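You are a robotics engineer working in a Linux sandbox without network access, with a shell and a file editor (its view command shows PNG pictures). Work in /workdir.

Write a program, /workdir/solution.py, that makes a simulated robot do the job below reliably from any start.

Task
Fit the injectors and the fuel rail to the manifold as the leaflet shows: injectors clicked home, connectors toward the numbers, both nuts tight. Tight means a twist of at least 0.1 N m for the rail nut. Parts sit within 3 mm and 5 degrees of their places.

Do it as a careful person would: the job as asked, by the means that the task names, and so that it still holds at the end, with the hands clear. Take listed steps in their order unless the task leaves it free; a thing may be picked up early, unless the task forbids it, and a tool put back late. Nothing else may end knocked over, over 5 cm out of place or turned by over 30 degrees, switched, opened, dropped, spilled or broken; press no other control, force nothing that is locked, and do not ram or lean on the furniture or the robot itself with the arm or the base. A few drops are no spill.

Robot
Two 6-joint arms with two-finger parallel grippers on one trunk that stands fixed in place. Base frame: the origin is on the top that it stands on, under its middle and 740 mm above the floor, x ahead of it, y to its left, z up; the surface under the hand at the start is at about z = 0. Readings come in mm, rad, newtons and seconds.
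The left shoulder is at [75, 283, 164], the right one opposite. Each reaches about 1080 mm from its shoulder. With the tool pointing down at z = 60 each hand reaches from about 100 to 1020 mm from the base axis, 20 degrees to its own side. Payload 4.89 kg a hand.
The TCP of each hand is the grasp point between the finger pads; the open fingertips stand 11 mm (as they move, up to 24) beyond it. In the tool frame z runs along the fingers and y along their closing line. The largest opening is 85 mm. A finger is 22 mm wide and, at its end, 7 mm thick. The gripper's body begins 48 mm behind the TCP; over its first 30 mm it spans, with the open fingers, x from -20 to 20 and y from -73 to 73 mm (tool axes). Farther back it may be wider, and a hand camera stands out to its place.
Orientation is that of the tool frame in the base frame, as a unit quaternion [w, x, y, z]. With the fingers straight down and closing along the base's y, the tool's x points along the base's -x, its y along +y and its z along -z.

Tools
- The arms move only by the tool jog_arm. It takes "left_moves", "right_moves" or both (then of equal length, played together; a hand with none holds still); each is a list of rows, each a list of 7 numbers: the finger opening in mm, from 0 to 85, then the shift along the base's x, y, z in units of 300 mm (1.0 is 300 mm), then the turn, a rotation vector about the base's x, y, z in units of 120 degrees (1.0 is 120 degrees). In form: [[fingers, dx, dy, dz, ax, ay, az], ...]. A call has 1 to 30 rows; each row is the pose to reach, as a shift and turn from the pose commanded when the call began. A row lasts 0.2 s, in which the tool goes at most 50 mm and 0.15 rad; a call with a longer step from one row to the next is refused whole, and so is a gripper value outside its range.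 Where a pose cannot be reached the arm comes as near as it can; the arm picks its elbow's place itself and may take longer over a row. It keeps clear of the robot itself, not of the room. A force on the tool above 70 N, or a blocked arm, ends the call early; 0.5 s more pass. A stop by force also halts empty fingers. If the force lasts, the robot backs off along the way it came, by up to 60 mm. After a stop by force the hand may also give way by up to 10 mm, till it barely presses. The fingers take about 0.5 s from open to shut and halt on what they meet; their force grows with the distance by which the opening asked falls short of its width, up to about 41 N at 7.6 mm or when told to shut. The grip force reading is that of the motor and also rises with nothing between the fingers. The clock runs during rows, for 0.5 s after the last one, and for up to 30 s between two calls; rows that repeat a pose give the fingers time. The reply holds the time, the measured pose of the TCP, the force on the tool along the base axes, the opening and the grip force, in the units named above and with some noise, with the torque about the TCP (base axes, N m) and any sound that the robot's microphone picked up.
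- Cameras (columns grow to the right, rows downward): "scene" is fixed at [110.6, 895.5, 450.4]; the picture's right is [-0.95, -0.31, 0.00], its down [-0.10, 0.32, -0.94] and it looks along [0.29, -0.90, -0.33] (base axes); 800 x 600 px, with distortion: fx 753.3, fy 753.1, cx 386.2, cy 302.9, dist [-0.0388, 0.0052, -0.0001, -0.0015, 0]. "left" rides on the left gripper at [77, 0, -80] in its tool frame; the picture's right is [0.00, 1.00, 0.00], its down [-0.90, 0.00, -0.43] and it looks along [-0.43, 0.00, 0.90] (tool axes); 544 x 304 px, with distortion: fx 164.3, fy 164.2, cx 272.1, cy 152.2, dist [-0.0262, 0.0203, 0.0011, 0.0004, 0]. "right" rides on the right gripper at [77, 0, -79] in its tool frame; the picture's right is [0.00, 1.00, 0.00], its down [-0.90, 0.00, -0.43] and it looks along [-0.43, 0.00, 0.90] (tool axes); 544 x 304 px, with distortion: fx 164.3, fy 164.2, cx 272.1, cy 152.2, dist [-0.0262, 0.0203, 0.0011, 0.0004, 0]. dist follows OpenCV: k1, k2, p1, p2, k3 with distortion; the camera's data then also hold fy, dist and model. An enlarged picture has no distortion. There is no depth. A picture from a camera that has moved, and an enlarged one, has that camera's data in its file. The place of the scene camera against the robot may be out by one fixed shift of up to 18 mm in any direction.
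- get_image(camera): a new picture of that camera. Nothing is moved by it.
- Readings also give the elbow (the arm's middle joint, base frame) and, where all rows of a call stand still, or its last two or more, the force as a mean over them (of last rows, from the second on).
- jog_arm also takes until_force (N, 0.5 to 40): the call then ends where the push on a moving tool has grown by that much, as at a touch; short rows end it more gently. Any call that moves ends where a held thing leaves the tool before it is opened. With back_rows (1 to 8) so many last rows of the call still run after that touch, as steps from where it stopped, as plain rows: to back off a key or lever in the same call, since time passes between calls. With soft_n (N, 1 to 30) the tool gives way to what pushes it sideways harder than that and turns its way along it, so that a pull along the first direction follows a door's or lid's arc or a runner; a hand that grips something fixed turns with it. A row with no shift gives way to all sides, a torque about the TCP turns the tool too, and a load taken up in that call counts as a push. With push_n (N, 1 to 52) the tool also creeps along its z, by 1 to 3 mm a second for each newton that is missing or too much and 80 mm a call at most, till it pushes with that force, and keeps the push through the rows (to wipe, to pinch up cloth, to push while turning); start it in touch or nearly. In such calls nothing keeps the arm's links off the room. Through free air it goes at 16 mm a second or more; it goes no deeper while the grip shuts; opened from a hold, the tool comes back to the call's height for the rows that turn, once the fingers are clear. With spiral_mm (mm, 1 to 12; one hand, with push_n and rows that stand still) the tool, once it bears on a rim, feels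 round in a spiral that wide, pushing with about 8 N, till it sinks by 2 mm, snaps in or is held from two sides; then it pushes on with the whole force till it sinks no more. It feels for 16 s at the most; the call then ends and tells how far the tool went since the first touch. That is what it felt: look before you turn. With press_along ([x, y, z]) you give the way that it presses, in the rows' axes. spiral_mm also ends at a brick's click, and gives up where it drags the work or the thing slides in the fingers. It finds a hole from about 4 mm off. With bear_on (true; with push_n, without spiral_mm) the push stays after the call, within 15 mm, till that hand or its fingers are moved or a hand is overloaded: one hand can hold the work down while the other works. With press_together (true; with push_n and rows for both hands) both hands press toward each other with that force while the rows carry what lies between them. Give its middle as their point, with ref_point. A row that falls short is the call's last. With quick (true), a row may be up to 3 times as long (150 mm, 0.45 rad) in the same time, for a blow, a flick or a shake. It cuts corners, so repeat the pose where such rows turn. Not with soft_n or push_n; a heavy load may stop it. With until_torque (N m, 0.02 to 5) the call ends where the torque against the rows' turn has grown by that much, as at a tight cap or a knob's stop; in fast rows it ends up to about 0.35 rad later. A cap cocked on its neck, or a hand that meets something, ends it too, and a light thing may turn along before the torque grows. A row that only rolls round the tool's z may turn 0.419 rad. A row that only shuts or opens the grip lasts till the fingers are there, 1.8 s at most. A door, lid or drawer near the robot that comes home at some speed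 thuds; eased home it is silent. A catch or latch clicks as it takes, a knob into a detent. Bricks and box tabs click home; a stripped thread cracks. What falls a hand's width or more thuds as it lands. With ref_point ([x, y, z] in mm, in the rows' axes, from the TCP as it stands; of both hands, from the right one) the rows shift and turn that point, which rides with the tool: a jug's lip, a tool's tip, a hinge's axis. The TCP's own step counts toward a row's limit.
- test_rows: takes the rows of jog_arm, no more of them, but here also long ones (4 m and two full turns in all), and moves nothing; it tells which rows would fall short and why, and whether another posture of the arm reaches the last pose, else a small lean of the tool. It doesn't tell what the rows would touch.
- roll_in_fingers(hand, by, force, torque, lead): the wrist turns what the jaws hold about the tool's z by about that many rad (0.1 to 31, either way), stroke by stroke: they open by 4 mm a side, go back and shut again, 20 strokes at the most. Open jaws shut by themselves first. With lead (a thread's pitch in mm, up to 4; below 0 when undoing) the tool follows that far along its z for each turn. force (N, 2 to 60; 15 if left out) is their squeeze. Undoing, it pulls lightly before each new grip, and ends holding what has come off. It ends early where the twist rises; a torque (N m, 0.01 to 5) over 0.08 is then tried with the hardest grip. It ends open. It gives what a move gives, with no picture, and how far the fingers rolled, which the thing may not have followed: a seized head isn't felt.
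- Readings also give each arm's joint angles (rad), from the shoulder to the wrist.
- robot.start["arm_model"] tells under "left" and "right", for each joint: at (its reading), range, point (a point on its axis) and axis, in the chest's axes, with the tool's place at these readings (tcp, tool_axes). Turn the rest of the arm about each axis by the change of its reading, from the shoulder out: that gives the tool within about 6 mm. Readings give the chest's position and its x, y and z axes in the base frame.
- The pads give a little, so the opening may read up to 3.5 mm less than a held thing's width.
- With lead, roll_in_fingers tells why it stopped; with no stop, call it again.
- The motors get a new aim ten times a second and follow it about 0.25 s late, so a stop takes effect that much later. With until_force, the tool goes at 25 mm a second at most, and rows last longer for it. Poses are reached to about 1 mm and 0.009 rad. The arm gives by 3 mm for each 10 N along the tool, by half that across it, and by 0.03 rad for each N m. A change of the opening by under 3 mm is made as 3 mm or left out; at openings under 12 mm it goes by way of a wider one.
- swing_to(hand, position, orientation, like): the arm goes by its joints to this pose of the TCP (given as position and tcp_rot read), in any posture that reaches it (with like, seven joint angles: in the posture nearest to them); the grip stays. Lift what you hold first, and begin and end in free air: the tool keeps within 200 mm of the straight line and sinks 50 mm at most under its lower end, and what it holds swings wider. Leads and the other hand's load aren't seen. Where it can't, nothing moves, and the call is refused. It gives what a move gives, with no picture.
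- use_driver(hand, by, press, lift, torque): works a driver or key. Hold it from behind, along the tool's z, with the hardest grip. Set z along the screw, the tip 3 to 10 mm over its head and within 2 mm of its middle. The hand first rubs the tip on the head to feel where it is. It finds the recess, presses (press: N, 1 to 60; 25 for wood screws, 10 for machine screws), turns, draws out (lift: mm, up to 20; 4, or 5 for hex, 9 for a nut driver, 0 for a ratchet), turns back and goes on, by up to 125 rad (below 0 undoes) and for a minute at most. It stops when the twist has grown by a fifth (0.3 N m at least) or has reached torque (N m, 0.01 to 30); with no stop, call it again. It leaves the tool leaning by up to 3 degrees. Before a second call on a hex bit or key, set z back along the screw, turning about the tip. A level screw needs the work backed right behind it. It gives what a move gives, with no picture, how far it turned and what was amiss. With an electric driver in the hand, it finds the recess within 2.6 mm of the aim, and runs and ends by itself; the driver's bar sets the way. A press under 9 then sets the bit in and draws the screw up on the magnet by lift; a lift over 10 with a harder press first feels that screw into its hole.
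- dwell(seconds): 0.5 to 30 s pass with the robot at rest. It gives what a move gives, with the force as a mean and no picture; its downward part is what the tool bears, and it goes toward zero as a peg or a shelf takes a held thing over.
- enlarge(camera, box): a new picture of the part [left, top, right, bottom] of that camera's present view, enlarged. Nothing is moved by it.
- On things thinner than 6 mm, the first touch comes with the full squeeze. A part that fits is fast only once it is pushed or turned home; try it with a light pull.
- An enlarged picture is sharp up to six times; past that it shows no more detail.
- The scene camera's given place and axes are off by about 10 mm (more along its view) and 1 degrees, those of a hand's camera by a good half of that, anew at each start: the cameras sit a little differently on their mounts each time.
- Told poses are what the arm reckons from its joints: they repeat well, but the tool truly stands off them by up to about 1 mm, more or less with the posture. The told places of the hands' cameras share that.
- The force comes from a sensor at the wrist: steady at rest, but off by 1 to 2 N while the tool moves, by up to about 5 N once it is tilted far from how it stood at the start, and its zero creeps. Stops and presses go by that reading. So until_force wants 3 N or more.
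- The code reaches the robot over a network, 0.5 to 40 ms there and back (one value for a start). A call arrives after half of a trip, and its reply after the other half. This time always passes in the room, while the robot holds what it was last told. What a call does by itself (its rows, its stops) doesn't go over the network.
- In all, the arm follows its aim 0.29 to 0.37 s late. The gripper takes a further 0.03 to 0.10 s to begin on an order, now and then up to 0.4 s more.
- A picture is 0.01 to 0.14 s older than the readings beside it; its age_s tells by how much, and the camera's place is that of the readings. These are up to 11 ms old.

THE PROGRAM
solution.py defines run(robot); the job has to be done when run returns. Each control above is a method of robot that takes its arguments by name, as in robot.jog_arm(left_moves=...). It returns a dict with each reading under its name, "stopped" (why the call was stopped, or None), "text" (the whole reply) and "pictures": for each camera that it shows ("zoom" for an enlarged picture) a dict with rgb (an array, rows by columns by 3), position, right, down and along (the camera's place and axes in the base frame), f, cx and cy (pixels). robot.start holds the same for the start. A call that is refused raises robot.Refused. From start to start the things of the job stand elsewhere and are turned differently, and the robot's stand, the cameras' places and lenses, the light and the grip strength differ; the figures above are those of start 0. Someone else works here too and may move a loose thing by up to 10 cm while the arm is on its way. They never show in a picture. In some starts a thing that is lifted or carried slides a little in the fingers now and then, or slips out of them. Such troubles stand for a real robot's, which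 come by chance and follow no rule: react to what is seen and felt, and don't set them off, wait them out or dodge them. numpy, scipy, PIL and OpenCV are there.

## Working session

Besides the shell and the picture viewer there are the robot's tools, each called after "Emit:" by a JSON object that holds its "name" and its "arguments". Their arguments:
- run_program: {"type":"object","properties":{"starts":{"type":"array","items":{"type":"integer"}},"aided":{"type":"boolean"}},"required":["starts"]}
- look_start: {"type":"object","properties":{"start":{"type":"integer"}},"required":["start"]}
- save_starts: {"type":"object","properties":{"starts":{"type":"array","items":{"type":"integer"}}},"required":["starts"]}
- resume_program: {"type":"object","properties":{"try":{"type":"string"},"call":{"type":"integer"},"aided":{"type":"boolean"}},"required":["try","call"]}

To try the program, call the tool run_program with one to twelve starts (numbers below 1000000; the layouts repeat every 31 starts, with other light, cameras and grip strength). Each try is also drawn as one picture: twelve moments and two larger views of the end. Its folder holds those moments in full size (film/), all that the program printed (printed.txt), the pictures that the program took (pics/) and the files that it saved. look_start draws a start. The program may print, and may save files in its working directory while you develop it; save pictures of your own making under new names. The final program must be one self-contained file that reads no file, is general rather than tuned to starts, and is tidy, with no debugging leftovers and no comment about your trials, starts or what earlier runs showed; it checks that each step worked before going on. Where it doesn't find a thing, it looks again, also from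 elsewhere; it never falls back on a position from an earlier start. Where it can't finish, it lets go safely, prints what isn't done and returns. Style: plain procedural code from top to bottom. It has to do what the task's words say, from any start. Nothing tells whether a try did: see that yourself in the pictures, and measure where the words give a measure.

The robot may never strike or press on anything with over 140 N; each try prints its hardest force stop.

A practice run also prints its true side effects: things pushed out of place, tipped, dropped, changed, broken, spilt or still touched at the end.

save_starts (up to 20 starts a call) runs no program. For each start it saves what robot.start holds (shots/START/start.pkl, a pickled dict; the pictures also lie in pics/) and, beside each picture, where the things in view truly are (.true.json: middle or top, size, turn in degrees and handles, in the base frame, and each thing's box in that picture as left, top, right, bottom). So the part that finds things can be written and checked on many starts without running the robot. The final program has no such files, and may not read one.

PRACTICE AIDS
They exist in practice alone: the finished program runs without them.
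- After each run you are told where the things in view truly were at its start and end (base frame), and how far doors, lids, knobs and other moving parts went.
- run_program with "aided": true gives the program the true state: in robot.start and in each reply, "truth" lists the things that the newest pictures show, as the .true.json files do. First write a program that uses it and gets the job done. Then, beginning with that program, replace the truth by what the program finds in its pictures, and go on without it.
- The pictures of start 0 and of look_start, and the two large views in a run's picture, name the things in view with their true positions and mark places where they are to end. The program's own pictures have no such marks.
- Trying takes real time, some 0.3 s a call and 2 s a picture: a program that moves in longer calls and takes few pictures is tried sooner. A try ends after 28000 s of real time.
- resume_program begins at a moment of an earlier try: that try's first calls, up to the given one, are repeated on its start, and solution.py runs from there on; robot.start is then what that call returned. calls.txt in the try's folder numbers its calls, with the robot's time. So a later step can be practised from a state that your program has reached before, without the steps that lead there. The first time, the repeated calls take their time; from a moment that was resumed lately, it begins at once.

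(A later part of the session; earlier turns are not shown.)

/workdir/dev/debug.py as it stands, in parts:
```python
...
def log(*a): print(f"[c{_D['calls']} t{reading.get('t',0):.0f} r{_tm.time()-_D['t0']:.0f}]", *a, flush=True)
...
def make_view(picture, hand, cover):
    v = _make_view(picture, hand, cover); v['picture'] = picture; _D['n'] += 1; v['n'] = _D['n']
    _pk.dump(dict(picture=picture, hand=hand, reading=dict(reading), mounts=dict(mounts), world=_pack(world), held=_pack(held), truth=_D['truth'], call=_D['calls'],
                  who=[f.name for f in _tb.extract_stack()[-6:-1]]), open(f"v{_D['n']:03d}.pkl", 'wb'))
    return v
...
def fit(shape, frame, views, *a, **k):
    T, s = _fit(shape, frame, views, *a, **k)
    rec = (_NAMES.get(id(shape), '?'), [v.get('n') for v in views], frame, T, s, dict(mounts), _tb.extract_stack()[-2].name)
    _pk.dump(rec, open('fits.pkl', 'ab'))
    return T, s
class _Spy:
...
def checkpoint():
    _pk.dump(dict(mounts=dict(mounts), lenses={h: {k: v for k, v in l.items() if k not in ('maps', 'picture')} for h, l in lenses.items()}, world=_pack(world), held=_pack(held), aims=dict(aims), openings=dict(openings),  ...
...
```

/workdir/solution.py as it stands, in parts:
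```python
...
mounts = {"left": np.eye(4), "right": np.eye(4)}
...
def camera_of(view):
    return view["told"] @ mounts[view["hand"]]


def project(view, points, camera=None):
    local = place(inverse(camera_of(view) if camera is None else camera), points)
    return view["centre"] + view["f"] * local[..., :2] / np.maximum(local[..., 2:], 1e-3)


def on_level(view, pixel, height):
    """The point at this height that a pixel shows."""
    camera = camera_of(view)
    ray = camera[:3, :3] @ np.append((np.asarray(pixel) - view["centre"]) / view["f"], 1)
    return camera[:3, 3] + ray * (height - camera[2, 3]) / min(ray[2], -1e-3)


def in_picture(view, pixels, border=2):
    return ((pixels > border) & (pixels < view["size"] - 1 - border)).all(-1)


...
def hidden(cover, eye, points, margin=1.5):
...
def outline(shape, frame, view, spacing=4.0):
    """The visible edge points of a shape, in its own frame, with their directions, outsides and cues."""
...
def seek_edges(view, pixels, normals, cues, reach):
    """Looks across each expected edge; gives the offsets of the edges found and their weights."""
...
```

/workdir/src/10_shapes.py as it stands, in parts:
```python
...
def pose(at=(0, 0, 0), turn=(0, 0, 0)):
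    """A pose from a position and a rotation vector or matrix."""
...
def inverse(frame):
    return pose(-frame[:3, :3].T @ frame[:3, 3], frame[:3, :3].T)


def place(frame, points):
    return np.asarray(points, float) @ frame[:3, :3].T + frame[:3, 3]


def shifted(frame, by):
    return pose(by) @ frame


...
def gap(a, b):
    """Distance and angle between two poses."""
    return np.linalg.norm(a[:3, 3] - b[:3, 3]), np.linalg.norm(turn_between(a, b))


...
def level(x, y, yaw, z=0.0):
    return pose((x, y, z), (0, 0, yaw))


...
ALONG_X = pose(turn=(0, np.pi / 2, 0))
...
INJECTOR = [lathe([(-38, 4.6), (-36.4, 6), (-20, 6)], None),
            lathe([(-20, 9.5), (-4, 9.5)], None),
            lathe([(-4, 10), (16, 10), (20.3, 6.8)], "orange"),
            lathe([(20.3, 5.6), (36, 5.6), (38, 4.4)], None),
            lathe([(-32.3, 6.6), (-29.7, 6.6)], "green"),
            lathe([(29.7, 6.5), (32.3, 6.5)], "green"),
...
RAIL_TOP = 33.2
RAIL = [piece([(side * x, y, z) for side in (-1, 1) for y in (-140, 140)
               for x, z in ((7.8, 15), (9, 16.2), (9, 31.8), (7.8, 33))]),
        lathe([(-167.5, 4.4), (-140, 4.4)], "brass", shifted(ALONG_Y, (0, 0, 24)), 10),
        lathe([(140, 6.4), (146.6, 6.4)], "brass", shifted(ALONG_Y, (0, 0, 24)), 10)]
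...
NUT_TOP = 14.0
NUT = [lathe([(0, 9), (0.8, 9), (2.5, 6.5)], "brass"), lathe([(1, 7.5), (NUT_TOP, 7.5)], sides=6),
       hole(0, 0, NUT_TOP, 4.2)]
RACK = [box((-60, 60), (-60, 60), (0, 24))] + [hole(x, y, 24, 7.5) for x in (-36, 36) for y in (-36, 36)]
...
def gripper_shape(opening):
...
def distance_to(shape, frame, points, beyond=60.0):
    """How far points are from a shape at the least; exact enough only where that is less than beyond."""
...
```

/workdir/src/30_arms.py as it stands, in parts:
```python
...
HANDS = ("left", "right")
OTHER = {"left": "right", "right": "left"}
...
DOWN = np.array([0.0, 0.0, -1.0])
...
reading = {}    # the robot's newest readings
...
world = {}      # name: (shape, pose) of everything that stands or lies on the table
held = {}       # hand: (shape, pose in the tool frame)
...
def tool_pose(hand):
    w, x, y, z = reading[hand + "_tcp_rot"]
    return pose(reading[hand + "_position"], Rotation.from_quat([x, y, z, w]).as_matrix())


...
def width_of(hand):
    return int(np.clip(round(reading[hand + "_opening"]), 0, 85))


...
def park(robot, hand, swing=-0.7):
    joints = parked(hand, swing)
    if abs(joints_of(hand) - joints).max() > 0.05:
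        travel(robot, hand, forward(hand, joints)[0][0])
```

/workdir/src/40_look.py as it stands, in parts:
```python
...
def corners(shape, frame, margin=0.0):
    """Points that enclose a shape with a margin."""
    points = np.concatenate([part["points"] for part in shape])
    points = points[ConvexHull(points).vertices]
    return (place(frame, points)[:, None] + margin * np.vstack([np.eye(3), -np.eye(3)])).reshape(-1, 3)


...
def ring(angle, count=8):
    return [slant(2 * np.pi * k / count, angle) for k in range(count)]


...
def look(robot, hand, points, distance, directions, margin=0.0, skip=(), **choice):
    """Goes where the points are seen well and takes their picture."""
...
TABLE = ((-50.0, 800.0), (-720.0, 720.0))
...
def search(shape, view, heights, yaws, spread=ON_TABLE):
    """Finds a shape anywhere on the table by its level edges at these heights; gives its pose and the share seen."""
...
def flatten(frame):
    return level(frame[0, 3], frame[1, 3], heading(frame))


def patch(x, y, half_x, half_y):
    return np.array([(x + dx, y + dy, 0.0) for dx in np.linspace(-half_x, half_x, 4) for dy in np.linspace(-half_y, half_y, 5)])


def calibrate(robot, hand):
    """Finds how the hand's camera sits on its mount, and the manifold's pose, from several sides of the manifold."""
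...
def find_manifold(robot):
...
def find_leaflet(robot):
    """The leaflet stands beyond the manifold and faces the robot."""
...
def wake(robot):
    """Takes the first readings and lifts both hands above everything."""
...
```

```bash
cd /workdir && cat src/40_look.py; echo ------; cat dev/debug.py; echo -----; cat dev/off.py; echo -----; cat dev/x1.py; cat dev/build.sh
```

```text
# ---------------------------------------------------------------- looking

lenses = {}     # hand: a whole view of its camera, with the camera's told place in the tool frame
# The ray of the hand camera that looks are aimed along passes well clear of the fingers.
SIGHT = pose(turn=(0, -0.17, 0))


def camera_at(hand, tools):
    return tools @ lenses[hand]["in tool"] @ mounts[hand]


def corners(shape, frame, margin=0.0):
    """Points that enclose a shape with a margin."""
    points = np.concatenate([part["points"] for part in shape])
    points = points[ConvexHull(points).vertices]
    return (place(frame, points)[:, None] + margin * np.vstack([np.eye(3), -np.eye(3)])).reshape(-1, 3)


def snap(robot, hand, points, skip=()):
    """An enlarged picture of these points from where the hand is. Things named in skip hide nothing."""
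    size = lenses[hand]["size"]
    pixels = project(lenses[hand], points, camera_at(hand, tool_pose(hand))).clip(0, size)
    low, high = pixels.min(0), pixels.max(0)
    half = size / 2 * np.clip(((high - low) / size).max(), 1 / 6, 1)
    middle = np.clip((low + high) / 2, half, size - half)
    reply = robot.enlarge(camera=hand, box=[float(value) for value in (*(middle - half), *(middle + half))])
    cover = [(gripper_shape(width_of(side)), tool_pose(side)) for side in HANDS]
    cover += [thing for name, thing in world.items() if name not in skip and name != "unknown"]
    return make_view(reply["pictures"]["zoom"], hand, cover)


def slant(toward, angle):
    """A direction that leans from straight down by an angle, toward a heading."""
    return np.array([np.sin(angle) * np.cos(toward), np.sin(angle) * np.sin(toward), -np.cos(angle)])


def ring(angle, count=8):
    return [slant(2 * np.pi * k / count, angle) for k in range(count)]


def vantages(hand, points, distance, directions, skip=(), yaws=np.arange(12) * np.pi / 6):
    """Tool poses that see the points along one of the directions: the handy ones with a free view first."""
    middle = (points.min(0) + points.max(0)) / 2
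    camera = camera_at(hand, np.eye(4))[:3, 3]
    tools, costs = [], []
    for rank, direction in enumerate(directions):
        lean = np.cross(DOWN, direction)
        lean = pose(turn=unit(lean) * np.arccos(np.clip(DOWN @ direction, -1, 1)))
        for yaw in yaws:
            axes = (lean @ level(0, 0, yaw) @ pose(turn=DOWNWARD) @ inverse(SIGHT))[:3, :3]
            tools.append(pose(middle - direction * distance - axes @ camera, axes))
            costs.append(1.5 * np.linalg.norm(direction - directions[0]) if len(directions) > 1 and rank else 0.0)
    tools, joints = np.array(tools), solve(hand, tools)
    costs = np.array(costs) + 0.5 * np.linalg.norm((joints - joints_of(hand)) * (1.5, 1, 1, 0.7, 0.7, 0.5), axis=1)
    usable = np.flatnonzero(~np.isnan(costs))
    usable = usable[np.argsort(costs[usable])][:48]
    if len(usable):
        usable = usable[clearance(hand, joints[usable], max(width_of(hand), 60)) >= 15]
    cover = [thing for name, thing in world.items() if name not in skip and name != "unknown"]
    other_tools, other_centres, radii = forward(OTHER[hand], joints_of(OTHER[hand]))
    cover.append((gripper_shape(width_of(OTHER[hand])), other_tools[0]))
    spots = points[:: max(1, len(points) // 24)]
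    for k in usable:
        eye = camera_at(hand, tools[k])[:3, 3]
        balls = np.vstack([forward(hand, joints[k])[1][0], other_centres[0]]) - eye
        rays = spots - eye
        nearest = np.clip(rays @ balls.T / (rays * rays).sum(1, keepdims=True), 0, 1)[..., None] * rays[:, None]
        blocked = (np.linalg.norm(nearest - balls, axis=2) < np.tile(radii, 2)).any(1) | hidden(cover, eye, spots, 0)
        across = place(inverse(tools[k] @ pose(camera) @ SIGHT), spots)
        costs[k] += 5 * np.mean(blocked | (abs(across[:, 0] / across[:, 2]) > 0.5))
    return [tools[k] for k in usable[np.argsort(costs[usable])]]


def look(robot, hand, points, distance, directions, margin=0.0, skip=(), **choice):
    """Goes where the points are seen well and takes their picture."""
    for tool in vantages(hand, points, distance, directions, skip, **choice)[:4]:
        try:
            travel(robot, hand, tool, None if hand in held else 60)
        except Trouble:
            continue
        return snap(robot, hand, (points[:, None] + margin * np.vstack([np.eye(3), -np.eye(3)])).reshape(-1, 3), skip)
    raise Trouble(f"the {hand} hand finds no place to look from")


# ---------------------------------------------------------------- finding things

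TABLE = ((-50.0, 800.0), (-720.0, 720.0))
CELL = 3.0
ROUGH = np.array([30, 30, 30, 0.02, 0.02, 0.5])


def search(shape, view, heights, yaws, spread=ON_TABLE):
    """Finds a shape anywhere on the table by its level edges at these heights; gives its pose and the share seen."""
    xs, ys = (np.arange(low - 60, high + 60, CELL) for low, high in TABLE)
    size = [fft.next_fast_len(len(xs)), fft.next_fast_len(len(ys))]
    above = dict(view, told=pose((0, 0, 9000), np.diag([1, -1, -1])) @ inverse(mounts[view["hand"]]),
                 f=9000.0, centre=np.full(2, 500), size=np.full(2, 1000), cover=[])
    points, _, normals, _ = outline(shape, np.eye(4), above, CELL)
    layers = []
    for height in heights:
        pixels = project(view, np.stack([*np.meshgrid(xs, ys, indexing="ij"), np.full((len(xs), len(ys)), height)], -1))
        flat = cv2.remap(view["maps"]["any"], pixels.astype(np.float32), None, cv2.INTER_LINEAR, borderMode=cv2.BORDER_REPLICATE)
        field = edge_field(flat, 1.0) * in_picture(view, pixels)[..., None]
        own = abs(points[:, 2] - height) < 5
        layers.append((fft.fft2(-field[..., 0] + 1j * field[..., 1], size).astype(np.complex64),
                       points[own, :2] @ (1, 1j), (normals[own] @ (1, -1j)) ** 2))
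    peaks = []
    for yaw in yaws:
        total = 0
        for spectrum, spots, ways in layers:
            stencil, spots = np.zeros(size, np.complex64), spots * np.exp(1j * yaw) / CELL
            stencil[spots.real.round().astype(int), spots.imag.round().astype(int)] = ways * np.exp(2j * yaw)
            total = total + spectrum * fft.fft2(stencil).conj()
        score = fft.ifft2(total).real[:len(xs), :len(ys)]
        row, column = np.unravel_index(score.argmax(), score.shape)
        peaks.append((score.max(), xs[row], ys[column], yaw))
    peaks.sort(reverse=True)
    fits = [fit(shape, level(*peak[1:]), [view], spread, (4, 3, 2)) for peak in peaks[:5]]
    return max(fits, key=lambda found: found[1] * len(outline(shape, found[0], view)[0]))


def flatten(frame):
    return level(frame[0, 3], frame[1, 3], heading(frame))


def patch(x, y, half_x, half_y):
    return np.array([(x + dx, y + dy, 0.0) for dx in np.linspace(-half_x, half_x, 4) for dy in np.linspace(-half_y, half_y, 5)])


def calibrate(robot, hand):
    """Finds how the hand's camera sits on its mount, and the manifold's pose, from several sides of the manifold."""
    manifold = world["manifold"][1]
    outward = np.pi / 2 if hand == "left" else -np.pi / 2
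    views, seen = [], []
    for yaw, toward, angle, distance in ((0, 0, 0, 330), (0, 0, 0.45, 260), (0.8, outward + np.pi, 0.3, 300),
                                         (1.55, np.pi, 0.2, 330), (-0.8, np.pi, 0.35, 300), (-1.55, outward + np.pi, 0.3, 330)):
        directions = [slant(toward, angle), slant(toward, angle / 2)] + ring(0.3)
        view = look(robot, hand, corners(MANIFOLD, manifold), distance, directions, 15, ("manifold",),
                    yaws=heading(manifold) + yaw + np.array([0, 0.2, -0.2]))
        turns = (0,) if views else np.radians([-3, -1.5, 0, 1.5, 3])
        guesses = [slide(MANIFOLD, shifted(manifold, UP * rise), view, 28, turns) for rise in ((0,) if views else (-14, 0, 14))]
        found, share = max((fit(MANIFOLD, guess, [view], ROUGH) for guess in guesses), key=lambda result: result[1])
        if share < 0.4:
            continue
        views.append(view)
        seen.append(place(inverse(camera_of(view)) @ found, corners(MANIFOLD[:1], np.eye(4))))

        def misses(values):
            mount, frame = pose(values[:3], values[3:6]), level(*values[6:])
            return np.concatenate([values[:6] / MOUNT_SPREAD] + [
                (place(one["told"] @ mount, points) - corners(MANIFOLD[:1], frame)).ravel() / 4 for one, points in zip(views, seen)])

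        values = least_squares(misses, [0, 0, 0, 0, 0, 0, *manifold[:2, 3], heading(manifold)]).x
        mounts[hand], manifold = pose(values[:3], values[3:6]), level(*values[6:])
    if len(views) < 4:
        raise Trouble("the manifold isn't seen well enough")
    manifold, _ = fit(MANIFOLD, manifold, views, ON_TABLE, (4, 3, 2, 2), with_mount=True)
    world["manifold"] = (MANIFOLD, flatten(manifold))


def find_manifold(robot):
    for hand, y in (("left", 100), ("right", -100), ("left", 300), ("right", -300)):
        park(robot, OTHER[hand])
        view = look(robot, hand, patch(350, y, 170, 400), 520, [DOWN] + ring(0.25))
        found, share = search(MANIFOLD, view, (8, 52, 68), np.radians(np.arange(0, 360, 4)), ROUGH)
        if share > 0.4:
            world["manifold"] = (MANIFOLD, flatten(found))
            return
    raise Trouble("the manifold isn't found")


def find_leaflet(robot):
    """The leaflet stands beyond the manifold and faces the robot."""
    for hand, y in (("left", 120), ("right", -50), ("left", 300)):
        park(robot, OTHER[hand])
        view = look(robot, hand, patch(600, y, 120, 420), 560, [slant(0, 0.3)] + ring(0.4))
        found, share = search(LEAFLET, view, (3, 265), np.radians(np.arange(-45, 46, 2)), ROUGH)
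        if share > 0.5:
            world["leaflet"] = (LEAFLET, flatten(found))
            world.pop("unknown", None)
            return
    raise Trouble("the leaflet isn't found")


def wake(robot):
    """Takes the first readings and lifts both hands above everything."""
    note(robot.start)
    world.update(mast=(MAST, np.eye(4)), unknown=([box((100, 900), TABLE[1], (0, 280))], np.eye(4)))
    for hand in HANDS:
        aims[hand], openings[hand] = tool_pose(hand), 85
        lenses[hand] = make_view(robot.start["pictures"][hand], hand, [])
        lenses[hand]["in tool"] = inverse(tool_pose(hand)) @ lenses[hand]["told"]
    for hand in HANDS:
        if aims[hand][2, 3] < 350:
            straight(robot, hand, shifted(aims[hand], UP * (350 - aims[hand][2, 3])), step=40)


------

# ======== development only
import pickle as _pk, time as _tm, traceback as _tb
np.set_printoptions(suppress=True, linewidth=200, precision=2)
_D = {'n': 0, 't0': _tm.time(), 'calls': 0, 'truth': None}
def six(T): return np.r_[T[:3,3].round(2),np.degrees(Rotation.from_matrix(T[:3,:3]).as_rotvec()).round(2)]
def log(*a): print(f"[c{_D['calls']} t{reading.get('t',0):.0f} r{_tm.time()-_D['t0']:.0f}]", *a, flush=True)
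_NAMES = {id(v): k for k, v in list(globals().items()) if isinstance(v, list) and k.isupper()}
def _pack(things): return {k: (_NAMES.get(id(s), s), T) for k, (s, T) in things.items()}
def _unpack(things): return {k: (globals()[s] if isinstance(s, str) else s, T) for k, (s, T) in things.items()}
_make_view = make_view
def make_view(picture, hand, cover):
    v = _make_view(picture, hand, cover); v['picture'] = picture; _D['n'] += 1; v['n'] = _D['n']
    _pk.dump(dict(picture=picture, hand=hand, reading=dict(reading), mounts=dict(mounts), world=_pack(world), held=_pack(held), truth=_D['truth'], call=_D['calls'],
                  who=[f.name for f in _tb.extract_stack()[-6:-1]]), open(f"v{_D['n']:03d}.pkl", 'wb'))
    return v
_fit = fit
def fit(shape, frame, views, *a, **k):
    T, s = _fit(shape, frame, views, *a, **k)
    rec = (_NAMES.get(id(shape), '?'), [v.get('n') for v in views], frame, T, s, dict(mounts), _tb.extract_stack()[-2].name)
    _pk.dump(rec, open('fits.pkl', 'ab'))
    return T, s
class _Spy:
    def __init__(self, robot): self._r = robot; self.start = robot.start; self.Refused = robot.Refused; _D['truth'] = robot.start.get('truth')
    def __getattr__(self, name):
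        def call(**k):
            try: r = getattr(self._r, name)(**k)
            except self.Refused as e: log('REFUSED', name, e); raise
            _D['calls'] += 1
            if r.get('truth'): _D['truth'] = r['truth']
            opts = {a: b for a, b in k.items() if not a.endswith('_moves') and a not in ('box', 'camera')}
            extra = [l for l in r['text'].split('\n') if not l.startswith(('t:', 'left_', 'right_', 'chest')) and 'joints allow' not in l and 'of its own' not in l]
            if name != 'enlarge' and (opts or extra or r['stopped']):
                h = k.get('hand') or ('left' if 'left_moves' in k else 'right')
                log('  ', name, h, opts, '|', r['stopped'], '|', extra, r.get(h+'_position'), 'F', r.get(h+'_ft_force'), 'M', r.get(h+'_moment'), 'op', r.get(h+'_opening'), r.get(h+'_grip_force'))
            return r
        return call
def checkpoint():
    _pk.dump(dict(mounts=dict(mounts), lenses={h: {k: v for k, v in l.items() if k not in ('maps', 'picture')} for h, l in lenses.items()}, world=_pack(world), held=_pack(held), aims=dict(aims), openings=dict(openings), calls=_D['calls'], extra={k: globals()[k] for k in ('done',) if k in globals()}), open(f"state{_D['calls']:04d}.pkl", 'wb'))
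def restore(robot, path):
    s = _pk.load(open('/workdir/runs/' + path, 'rb')); note(robot.start)
    mounts.update(s['mounts']); lenses.update(s['lenses']); world.update(_unpack(s['world'])); held.update(_unpack(s['held'])); aims.update(s['aims']); openings.update(s['openings']); _D['calls'] = s['calls']
    for k, v in s.get('extra', {}).items(): globals()[k].update(v)
-----
import sys, glob, pickle
exec(''.join(open(f).read() for f in sorted(glob.glob('/workdir/src/[12]*.py'))))
def loadv(pat):
    out=[]
    for f in sorted(glob.glob(pat)):
        z=pickle.load(open(f,'rb')); h=z['hand']; q=z['read'][h+'_tcp_rot']
        T=pose(z['read'][h+'_position'],Rotation.from_quat([*q[1:],q[0]]).as_matrix())
        v=make_view(z,h,[(gripper_shape(z['read'][h+'_opening']),T)]); v['rgb']=z['rgb']; out.append(v)
    return out
def overlay(v,items,sc=2):
    im=cv2.resize(v['rgb'][:,:,::-1],None,fx=sc,fy=sc,interpolation=cv2.INTER_CUBIC)
    for shape,T in items:
        P,px,n,c=outline(shape,T,v); o,w=seek_edges(v,px,n,c,2)
        for p,oo,ww in zip(px,o,w):
            cv2.circle(im,tuple(((p+.5)*sc*16-8).round().astype(int)),16,(0,255,0) if ww>.5 and abs(oo)<1.3 else (0,0,255),-1,cv2.LINE_AA,4)
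    return im
def sheet(ims,cols,out='pics/a.png'):
    H=max(i.shape[0] for i in ims); W=max(i.shape[1] for i in ims); rows=(len(ims)+cols-1)//cols
    o=np.zeros((rows*H,cols*W,3),np.uint8)
    for k,i in enumerate(ims):
        r,c=divmod(k,cols); o[r*H:r*H+i.shape[0],c*W:c*W+i.shape[1]]=i
    cv2.imwrite('/workdir/'+out,o)
def six(T): return np.r_[T[:3,3].round(2),np.degrees(Rotation.from_matrix(T[:3,:3]).as_rotvec()).round(2)]
np.set_printoptions(suppress=True,linewidth=200)
-----
def run(robot):
    robot=_Spy(robot)
    wake(robot); find_manifold(robot); log('manifold',six(world['manifold'][1]))
    find_leaflet(robot); log('leaflet',six(world['leaflet'][1]))
    for h in HANDS:
        park(robot,OTHER[h]); calibrate(robot,h); log(h,six(mounts[h]),six(world['manifold'][1]))
    for h,x,y in (('right',200,250),('right',450,300),('right',200,-100),('left',200,-250),('left',450,-250)):
        park(robot,OTHER[h],-1.5); look(robot,h,patch(x,y,170,270),430,[DOWN]+ring(0.25)+ring(0.5)); log('survey',h,x,y)
    checkpoint()
#!/bin/bash
# build.sh [extra files appended after the debug section]
cd /workdir; cat src/[0-9]*.py dev/debug.py "$@" > solution.py; python3 -c "import solution" && wc -l solution.py
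```

View /workdir/start0/pics/000_scene.png

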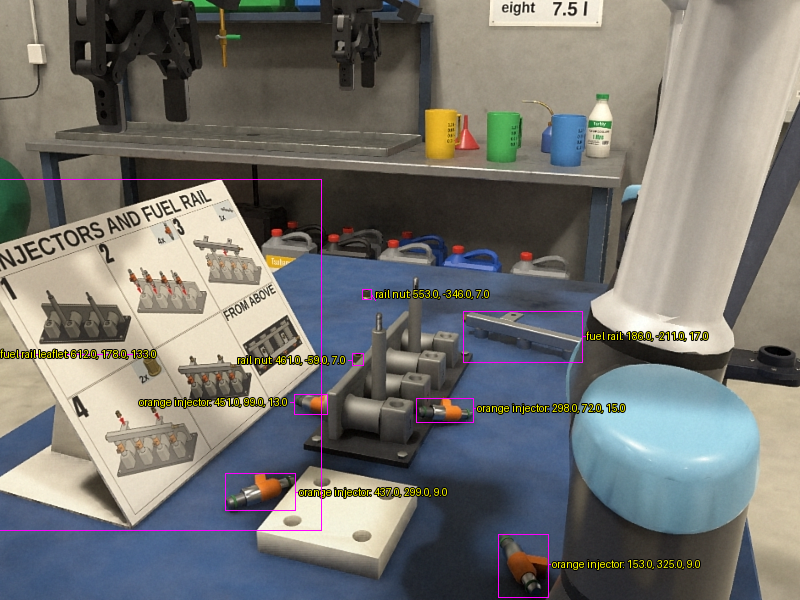

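```bash
cd /workdir && ls runs/006_start0 runs/006_start0/pics pics; cat runs/006_start0/printed.txt | tail -30; cat shots/0/pics/*scene*.true.json | head -c 3500; ls shots/0/pics
```

```text
pics:
a.png
b.png
sheet0.png
sheet1.png

runs/006_start0:
calls.txt
film
film.png
fits.pkl
pics
printed.txt
solution.py
state0042.pkl
v001.pkl
v002.pkl
v003.pkl
v004.pkl
v005.pkl
v006.pkl
v007.pkl
v008.pkl
v009.pkl
v010.pkl
v011.pkl
v012.pkl
v013.pkl
v014.pkl
v015.pkl
v016.pkl
v017.pkl
v018.pkl
v019.pkl
v020.pkl
v021.pkl

runs/006_start0/pics:
000_left.json
000_left.png
000_right.json
000_right.png
000_scene.json
000_scene.png
003_zoom.json
003_zoom.png
006_zoom.json
006_zoom.png
008_zoom.json
008_zoom.png
011_zoom.json
011_zoom.png
013_zoom.json
013_zoom.png
016_zoom.json
016_zoom.png
018_zoom.json
018_zoom.png
021_zoom.json
021_zoom.png
025_zoom.json
025_zoom.png
028_zoom.json
028_zoom.png
030_zoom.json
030_zoom.png
033_zoom.json
033_zoom.png
035_zoom.json
035_zoom.png
038_zoom.json
038_zoom.png
042_zoom.json
042_zoom.png
044_zoom.json
044_zoom.png
047_zoom.json
047_zoom.png
051_zoom.json
051_zoom.png
053_zoom.json
053_zoom.png
[c3 t5 r4] manifold [327.49  29.55   0.     0.     0.     0.02]
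[c5 t8 r6] leaflet [508.99 181.2    0.     0.     0.    -2.69]
[c17 t26 r22] left [ 0.59  3.17 -3.66 -0.73  0.03  0.08] [336.19  30.6    0.     0.     0.    -0.12]
[c30 t50 r41] right [ -7.06   7.66 -13.98  -0.48   0.06  -0.21] [335.74  30.48   0.     0.     0.     0.07]
[c33 t57 r44] survey right 200 250
[c35 t59 r46] survey right 450 300
[c37 t62 r48] survey right 200 -100
[c40 t73 r54] survey left 200 -250
[c42 t76 r56] survey left 450 -250
{"time_s": 0.0, "things": [{"name": "fuel rail", "centre": [186.0, -211.0, 17.0], "size": [314.0, 61.0, 34.0], "yaw": 163.0, "tilt": 0, "foot_top_z": [0.0, 34.0], "box": [463, 311, 582, 362]}, {"name": "orange injector", "centre": [451.0, 99.0, 13.0], "size": [20.0, 34.0, 76.0], "yaw": 21.0, "tilt": 82, "foot_top_z": [-4.0, 30.0], "box": [294, 394, 327, 414]}, {"name": "orange injector", "centre": [437.0, 299.0, 9.0], "size": [20.0, 34.0, 76.0], "yaw": -36.0, "tilt": 90, "foot_top_z": [-2.0, 20.0], "box": [225, 473, 295, 510]}, {"name": "orange injector", "centre": [153.0, 325.0, 9.0], "size": [20.0, 34.0, 76.0], "yaw": -148.0, "tilt": 90, "foot_top_z": [-2.0, 20.0], "box": [498, 534, 548, 597]}, {"name": "orange injector", "centre": [298.0, 72.0, 15.0], "size": [20.0, 34.0, 76.0], "yaw": -169.0, "tilt": 103, "foot_top_z": [-5.0, 36.0], "box": [416, 398, 473, 422]}, {"name": "rail nut", "centre": [553.0, -346.0, 7.0], "size": [18.0, 18.0, 14.0], "yaw": 148.0, "tilt": 0, "foot_top_z": [0.0, 14.0], "box": [362, 289, 371, 299]}, {"name": "rail nut", "centre": [461.0, -59.0, 7.0], "size": [18.0, 18.0, 14.0], "yaw": -126.0, "tilt": 0, "foot_top_z": [0.0, 14.0], "box": [352, 353, 363, 365]}, {"name": "fuel rail leaflet", "centre": [612.0, 178.0, 133.0], "size": [420.0, 193.0, 265.0], "yaw": -92.0, "tilt": 0, "foot_top_z": [0.0, 265.0], "box":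 [-29, 179, 321, 530]}]}000_left.json
000_left.png
000_left.true.json
000_right.json
000_right.png
000_right.true.json
000_scene.json
000_scene.png
000_scene.true.json
```

```bash
cd /workdir && cat > dev/off.py <<'EOF'
import sys, glob, pickle, os
exec(''.join(open(f).read() for f in sorted(glob.glob('/workdir/src/[0-9]*.py'))))
np.set_printoptions(suppress=True,linewidth=200,precision=2)
def _unpack(things): return {k: (globals()[s] if isinstance(s, str) else s, T) for k, (s, T) in things.items()}
def load(f, skip=(), state=True):
    z=pickle.load(open(f,'rb'))
    if state:
        mounts.update(z['mounts']); reading.clear(); reading.update(z['reading']); world.clear(); world.update(_unpack(z['world'])); held.clear(); held.update(_unpack(z['held']))
    cover=[(gripper_shape(width_of(s)),tool_pose(s)) for s in HANDS]+[t for n,t in world.items() if n not in skip and n!='unknown']
    v=make_view(z['picture'],z['hand'],cover); v['rgb']=z['picture']['rgb']; v['z']=z; v['file']=f
    return v
def overlay(v,items,sc=2,label=None):
    im=cv2.resize(v['rgb'][:,:,::-1],None,fx=sc,fy=sc,interpolation=cv2.INTER_CUBIC)
    for shape,T in items:
        try: P,px,n,c=outline(shape,T,v); o,w=seek_edges(v,px,n,c,2)
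        except Exception as e: continue
        for p,oo,ww in zip(px,o,w):
            cv2.circle(im,tuple(((p+.5)*sc*16-8).round().astype(int)),int(10*sc),(0,255,0) if ww>.5 and abs(oo)<1.3 else (0,0,255),-1,cv2.LINE_AA,4)
    if label: cv2.putText(im,label,(4,14),cv2.FONT_HERSHEY_SIMPLEX,.45,(0,0,0),3); cv2.putText(im,label,(4,14),cv2.FONT_HERSHEY_SIMPLEX,.45,(0,255,255),1)
    return im
def sheet(ims,cols,out='pics/a.png'):
    H=max(i.shape[0] for i in ims); W=max(i.shape[1] for i in ims); rows=(len(ims)+cols-1)//cols
    o=np.zeros((rows*H,cols*W,3),np.uint8)
    for k,i in enumerate(ims):
        r,c=divmod(k,cols); o[r*H:r*H+i.shape[0],c*W:c*W+i.shape[1]]=i
    cv2.imwrite('/workdir/'+out,o)
def six(T): return np.r_[T[:3,3].round(2),np.degrees(Rotation.from_matrix(T[:3,:3]).as_rotvec()).round(2)]
def fits(run):
    out=[]
    with open(run+'/fits.pkl','rb') as f:
        while True:
            try: out.append(pickle.load(f))
            except EOFError: return out
EOF
cat > dev/show.py <<'EOF'
# show.py RUN cols scale n1 n2 a-b ...   : views with the last fit drawn (n: no overlay)
exec(open('/workdir/dev/off.py').read())
run=glob.glob('/workdir/runs/'+sys.argv[1]+'*')[0]; cols=int(sys.argv[2]); sc=float(sys.argv[3]); ns=[]; plain=False
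for a in sys.argv[4:]:
    if a=='n': plain=True
    elif '-' in a: ns+=range(int(a.split('-')[0]),int(a.split('-')[1])+1)
    else: ns.append(int(a))
F=fits(run) if os.path.exists(run+'/fits.pkl') else []
ims=[]
for n in ns:
    if not os.path.exists(f'{run}/v{n:03d}.pkl'): continue
    v=load(f'{run}/v{n:03d}.pkl'); v['cover']=v['cover'][:2]
    own=[f for f in F if n in f[1] and f[0]!='?']
    items=[]; lab=f"{n} {v['hand'][0]} c{v['z']['call']} {'/'.join(w for w in v['z']['who'][-3:] if w not in ('snap','look'))}"
    if own and not plain:
        m=max(len(f[1]) for f in own); own=[f for f in own if len(f[1])==m]
        f=own[-1] if m>1 else max(own,key=lambda f:f[4]); mounts.update(f[5]); items=[(globals()[f[0]],f[3])]; lab+=f' {f[4]:.2f}'
    ims.append(overlay(v,items,sc,lab))
sheet(ims,cols)
EOF
python3 dev/show.py 006 2 1.4 17-21 3 n
```

```text
(no output)
```

View /workdir/pics/a.png

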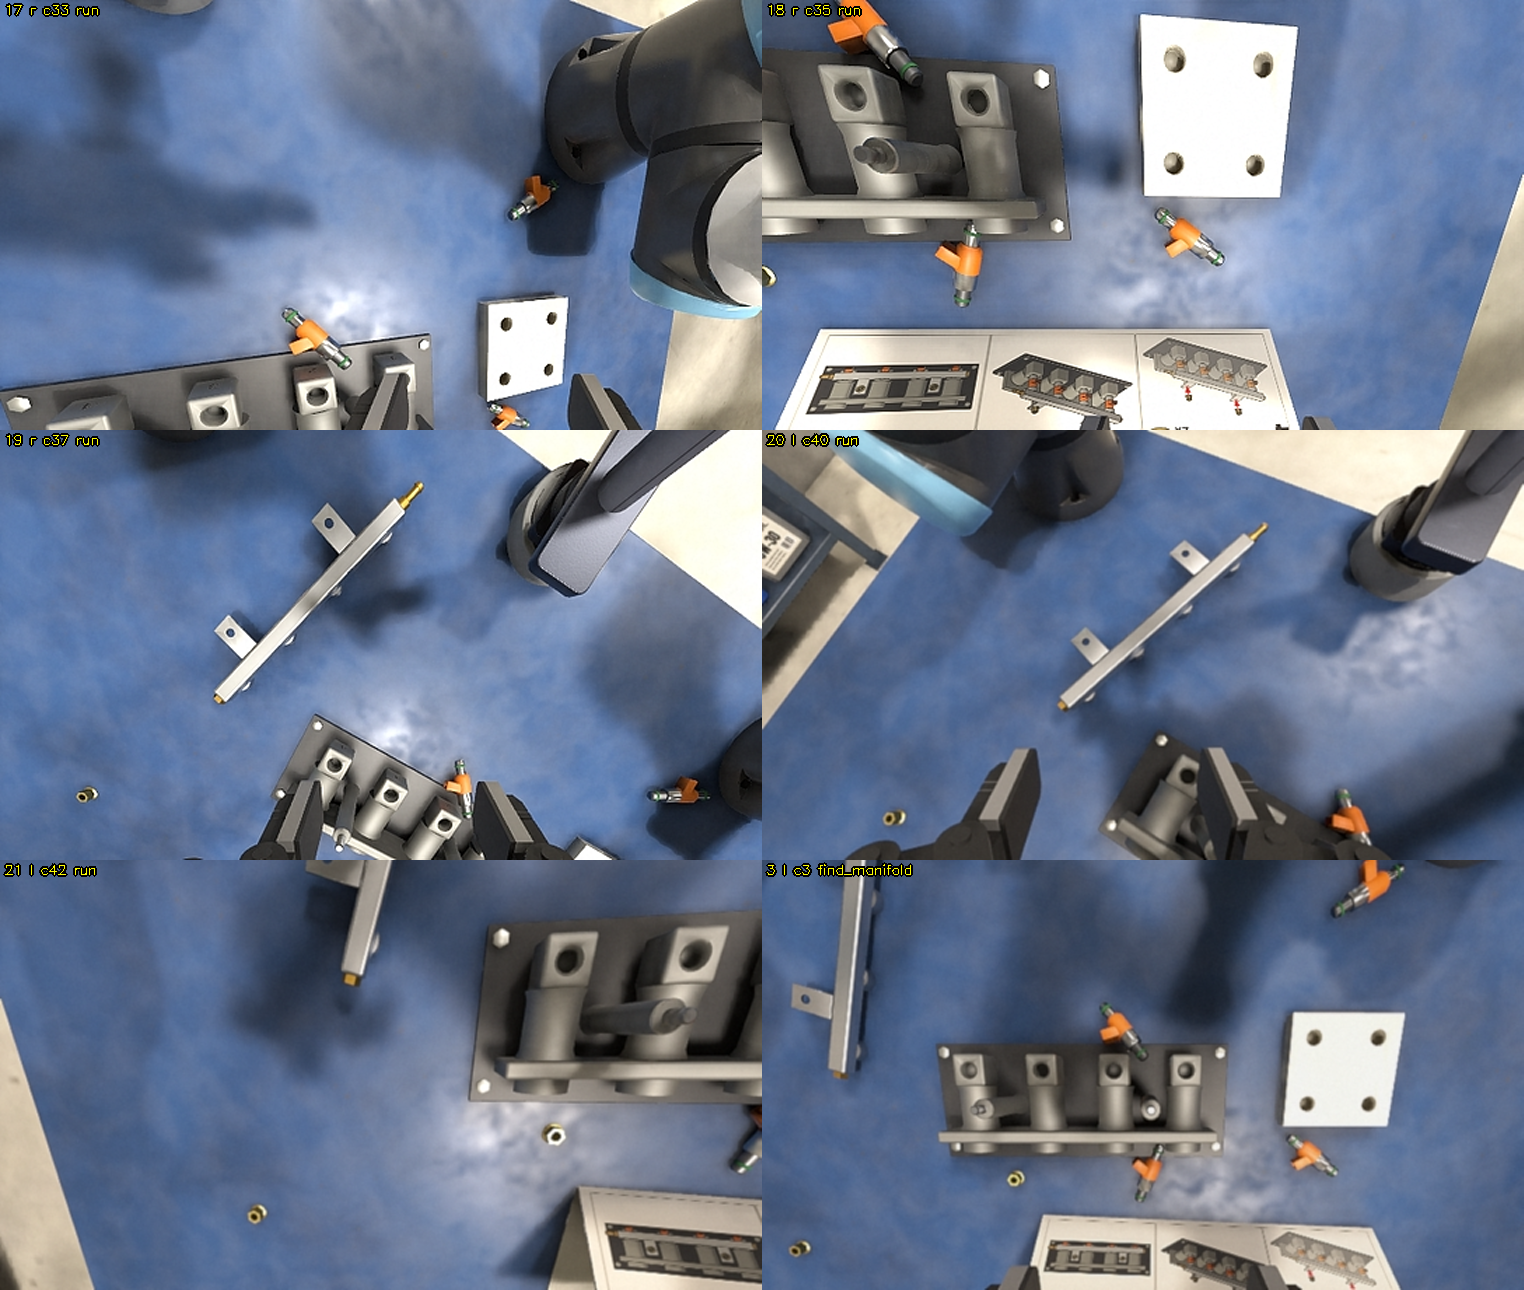

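```bash
cd /workdir && python3 - <<'EOF'
import re
p='src/20_vision.py'; s=open(p).read()
s=s.replace('''def on_level(view, pixel, height):
    """The point at this height that a pixel shows."""
    camera = camera_of(view)
    ray = camera[:3, :3] @ np.append((np.asarray(pixel) - view["centre"]) / view["f"], 1)
    return camera[:3, 3] + ray * (height - camera[2, 3]) / min(ray[2], -1e-3)
''','''def on_level(view, pixels, height):
    """The points at this height that rows of pixels show."""
    camera = camera_of(view)
    rays = np.insert((pixels - view["centre"]) / view["f"], 2, 1, axis=1) @ camera[:3, :3].T
    return camera[:3, 3] + rays * (height - camera[2, 3]) / np.minimum(rays[:, 2:], -1e-3)


def sample(view, layer, points):
    """The values of a picture's layer where it shows the points."""
    return map_coordinates(layer, np.moveaxis(project(view, points)[..., ::-1], -1, 0), order=1)
''')
open(p,'w').write(s)
EOF
cat > src/45_parts.py <<'EOF'
# ---------------------------------------------------------------- the loose parts

LYING = np.array([level(0, 0, yaw) @ ALONG_X @ level(0, 0, roll) @ pose((0, 0, -7))
                  for yaw in np.arange(24) * np.pi / 12 for roll in (-1.45, 1.45, np.pi)])
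ORANGE_AT = [(x, 0, z) for x in (-6, 0, 6) for z in (-1, 6, 13)] + [(x, 0, x / 2.7 + z) for x in (14, 20) for z in (-1.5, 1.5, 4.5)]
BARE_AT = [(0, 0, -10), (0, 0, -16), (0, 0, 27), (-15, 0, 2), (-15, 0, 12), (15, 0, -7), (14, 0, 21), (30, 0, 12)]
GREEN_AT = [(0, 0, -31), (0, 0, 31)]
NEARLY = np.array([4, 4, 4, 0.15, 0.15, 0.2])
serials = itertools.count()


def on_table(view, points):
    """Which points lie over the table and aren't hidden in the view."""
    inside = ((points[:, :2] > np.array(TABLE)[:, 0]) & (points[:, :2] < np.array(TABLE)[:, 1])).all(1)
    return inside & ~hidden(view["cover"], camera_of(view)[:3, 3], points, 0.0)


def pixels_per_mm(view, point):
    return view["f"] / place(inverse(camera_of(view)), point)[2]


def spot_injectors(view):
    """The poses of the injectors that lie in a view."""
    orange, found = view["maps"]["orange"][..., 0], []
    spots = on_level(view, np.argwhere(cv2.erode(orange, np.ones((3, 3))) > 0.6)[:, ::-1], 11)
    spots = spots[np.unique((spots / 2.5).round(), axis=0, return_index=True)[1]]
    spots = spots[on_table(view, spots)]
    if not len(spots):
        return found
    green = cv2.dilate(view["maps"]["green"], np.ones((2 * int(2.5 * pixels_per_mm(view, spots.mean(0))) + 1,) * 2))
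    scores = sum(weight * sample(view, layer, spots[:, None, None] + np.array([place(lying, at) for lying in LYING])).mean(2)
                 for weight, layer, at in ((1, orange, ORANGE_AT), (-0.7, orange, BARE_AT), (0.4, green, GREEN_AT)))
    while scores.max() > 0.62:
        centre = spots[scores.max(1).argmax()]
        near = np.flatnonzero(np.linalg.norm(spots - centre, axis=1) < 10)
        ways = np.argsort(-scores[near].max(0))[:3]
        guesses = [shifted(LYING[way], spots[near[scores[near, way].argmax()]]) for way in ways]
        reaches = np.maximum(np.array([3, 2, 1.2, 0.8]) * pixels_per_mm(view, centre), 2).round()
        frame, share = max((fit(INJECTOR, guess, [view], NEARLY, reaches) for guess in guesses), key=lambda result: result[1])
        if share > 0.5:
            found.append(frame)
            scores[distance_to(INJECTOR, frame, spots) < 4] = 0
        scores[near] = 0
    return found


def spot_nuts(view):
    """The places of the small brass things in a view."""
    brass = cv2.morphologyEx((view["maps"]["brass"][..., 0] > 0.75).astype(np.uint8), cv2.MORPH_CLOSE, np.ones((5, 5)))
    count, labels = cv2.connectedComponents(brass)
    found = []
    for label in range(1, count):
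        spots = on_level(view, np.argwhere(labels == label)[:, ::-1], NUT_TOP / 2)
        (x, y), radius = cv2.minEnclosingCircle(spots[:, :2].astype(np.float32))
        middle = np.array([[x, y, NUT_TOP / 2]])
        area = len(spots) / pixels_per_mm(view, middle[0]) ** 2
        if 5 < radius < 16 and area > 40 and on_table(view, middle)[0]:
            if "rail" not in world or distance_to(*world["rail"], middle)[0] > 6:
                found.append(level(x, y, 0))
    return found


def loose(kind):
    return [name for name in world if name.startswith("loose " + kind)]


def register(view):
    """Enters the injectors and nuts of a view that aren't known yet."""
    for kind, shape, found in (("injector", INJECTOR, spot_injectors(view)), ("nut", NUT, spot_nuts(view))):
        for frame in found:
            if all(gap(frame, world[name][1])[0] > 16 for name in loose(kind)):
                world[f"loose {kind} {next(serials)}"] = (shape, frame)


def survey(robot, swing, directions):
    """Looks over the table, each hand over the far side, and enters what it sees."""
    for hand, x, y in (("left", 170, -380), ("left", 490, -380), ("left", 490, -60), ("left", 190, -120),
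                       ("right", 190, 150), ("right", 470, 200), ("right", 440, 480), ("right", 150, 440)):
        park(robot, OTHER[hand], swing)
        try:
            view = look(robot, hand, patch(x, y, 200, 220), 480, directions, skip=loose("") + ["rail"])
        except Trouble:
            continue
        for name, shape, height, turn in (("rail", RAIL, RAIL_TOP, 360), ("rack", RACK, 24, 90)):
            if name not in world:
                frame, share = search(shape, view, (height,), np.radians(np.arange(0, turn, 3)))
                if share > 0.6 and in_picture(view, project(view, corners(shape, frame))).mean() > 0.7:
                    world[name] = (shape, flatten(frame))
        register(view)
EOF
cat > dev/x1.py <<'EOF'
def run(robot):
    robot=_Spy(robot)
    wake(robot); find_manifold(robot); log('manifold',six(world['manifold'][1]))
    find_leaflet(robot); log('leaflet',six(world['leaflet'][1]))
    for h in HANDS[::-1]:
        park(robot,OTHER[h]); calibrate(robot,h); log(h,six(mounts[h]),six(world['manifold'][1]))
    survey(robot,-1.5,[DOWN]+ring(0.25)+ring(0.5))
    for n,(s,T) in world.items(): log(n,six(T))
    checkpoint()
EOF
dev/build.sh dev/x1.py && cat > dev/t4.py <<'EOF'
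exec(open('/workdir/dev/off.py').read())
import time
ims=[]
for n in range(17,22):
    v=load(f'runs/006_start0/v{n:03d}.pkl'); t=time.time(); I=spot_injectors(v); N=spot_nuts(v); print(n,round(time.time()-t,2))
    for T in I: print('  inj',place(T,(7,0,0)),T[:3,2],T[:3,0], fit(INJECTOR,T,[v],NEARLY,(2,))[1])
    for T in N: print('  nut',T[:3,3])
    t=time.time()
    for shape,h,turn in ((RAIL,RAIL_TOP,360),(RACK,24,90)):
        T,s=search(shape,v,(h,),np.radians(np.arange(0,turn,3))); print('  ',six(T),round(s,2),in_picture(v, project(v, corners(shape, T))).mean().round(2),round(time.time()-t,2))
EOF
python3 dev/t4.py
```

```text
1002 solution.py
17 0.25
  inj [151.   327.74   9.47] [-0.5   0.87 -0.  ] [-0.86 -0.5  -0.11] 0.7916666666666666
  inj [435.81 300.21  10.8 ] [-0.66 -0.75  0.02] [ 0.74 -0.66 -0.11] 0.9444444444444444
  inj [298.79  73.02  10.43] [-0.75 -0.66 -0.05] [ 0.66 -0.74 -0.14] 0.7272727272727273
  nut [304.26 296.23   0.  ]
   [278.6  648.52  -0.    -0.     0.   -17.99] 0.35 1.0 0.44
   [334.53 320.07   0.     0.    -0.    90.22] 0.96 1.0 0.62
18 0.41
  inj [453.82 100.9   10.73] [-0.96  0.26  0.  ] [-0.26 -0.96 -0.12] 0.7647058823529411
  inj [436.65 299.81  10.61] [-0.53 -0.85  0.01] [ 0.84 -0.52 -0.14] 0.7549920353022489
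  nut [372.2 289.5   0. ]
  nut [460.24 -49.82   0.  ]
   [495.66 122.9    0.     0.     0.   177.62] 0.26 1.0 0.45
   [335.6  320.39  -0.     0.    -0.     0.12] 0.78 1.0 0.65
19 0.17
  inj [150.92 327.79   8.53] [-0.53  0.85 -0.01] [-0.84 -0.52 -0.14] 0.8947368421052632
  inj [297.24  72.26  10.17] [-0.73 -0.68  0.  ] [ 0.67 -0.73 -0.14] 0.7391304347826086
  nut [  48.19 -153.36    0.  ]
  nut [ 551.74 -346.48    0.  ]
   [ 202.77 -194.66   -0.     -0.     -0.   -106.53] 0.81 1.0 0.45
   [361.94 -13.29  -0.    -0.    -0.     0.11] 0.65 0.88 0.64
20 0.14
  nut [  38.83 -151.93    0.  ]
  nut [ 339.29 -244.02    0.  ]
  nut [ 553.38 -345.91    0.  ]
   [ 203.07 -194.86   -0.      0.     -0.   -106.82] 0.76 1.0 0.47
   [ 366.95 -615.27    0.     -0.      0.     90.04] 0.4 1.0 0.63
21 0.01
  nut [ 338.37 -239.36    0.  ]
  nut [441.85  95.09   0.  ]
  nut [458.18 -61.62   0.  ]
  nut [ 552.36 -346.58    0.  ]
   [421.98 -50.35   0.     0.    -0.   179.77] 0.49 0.74 0.45
   [372.05 -75.15  -0.    -0.    -0.    -0.13] 0.65 1.0 0.64
```

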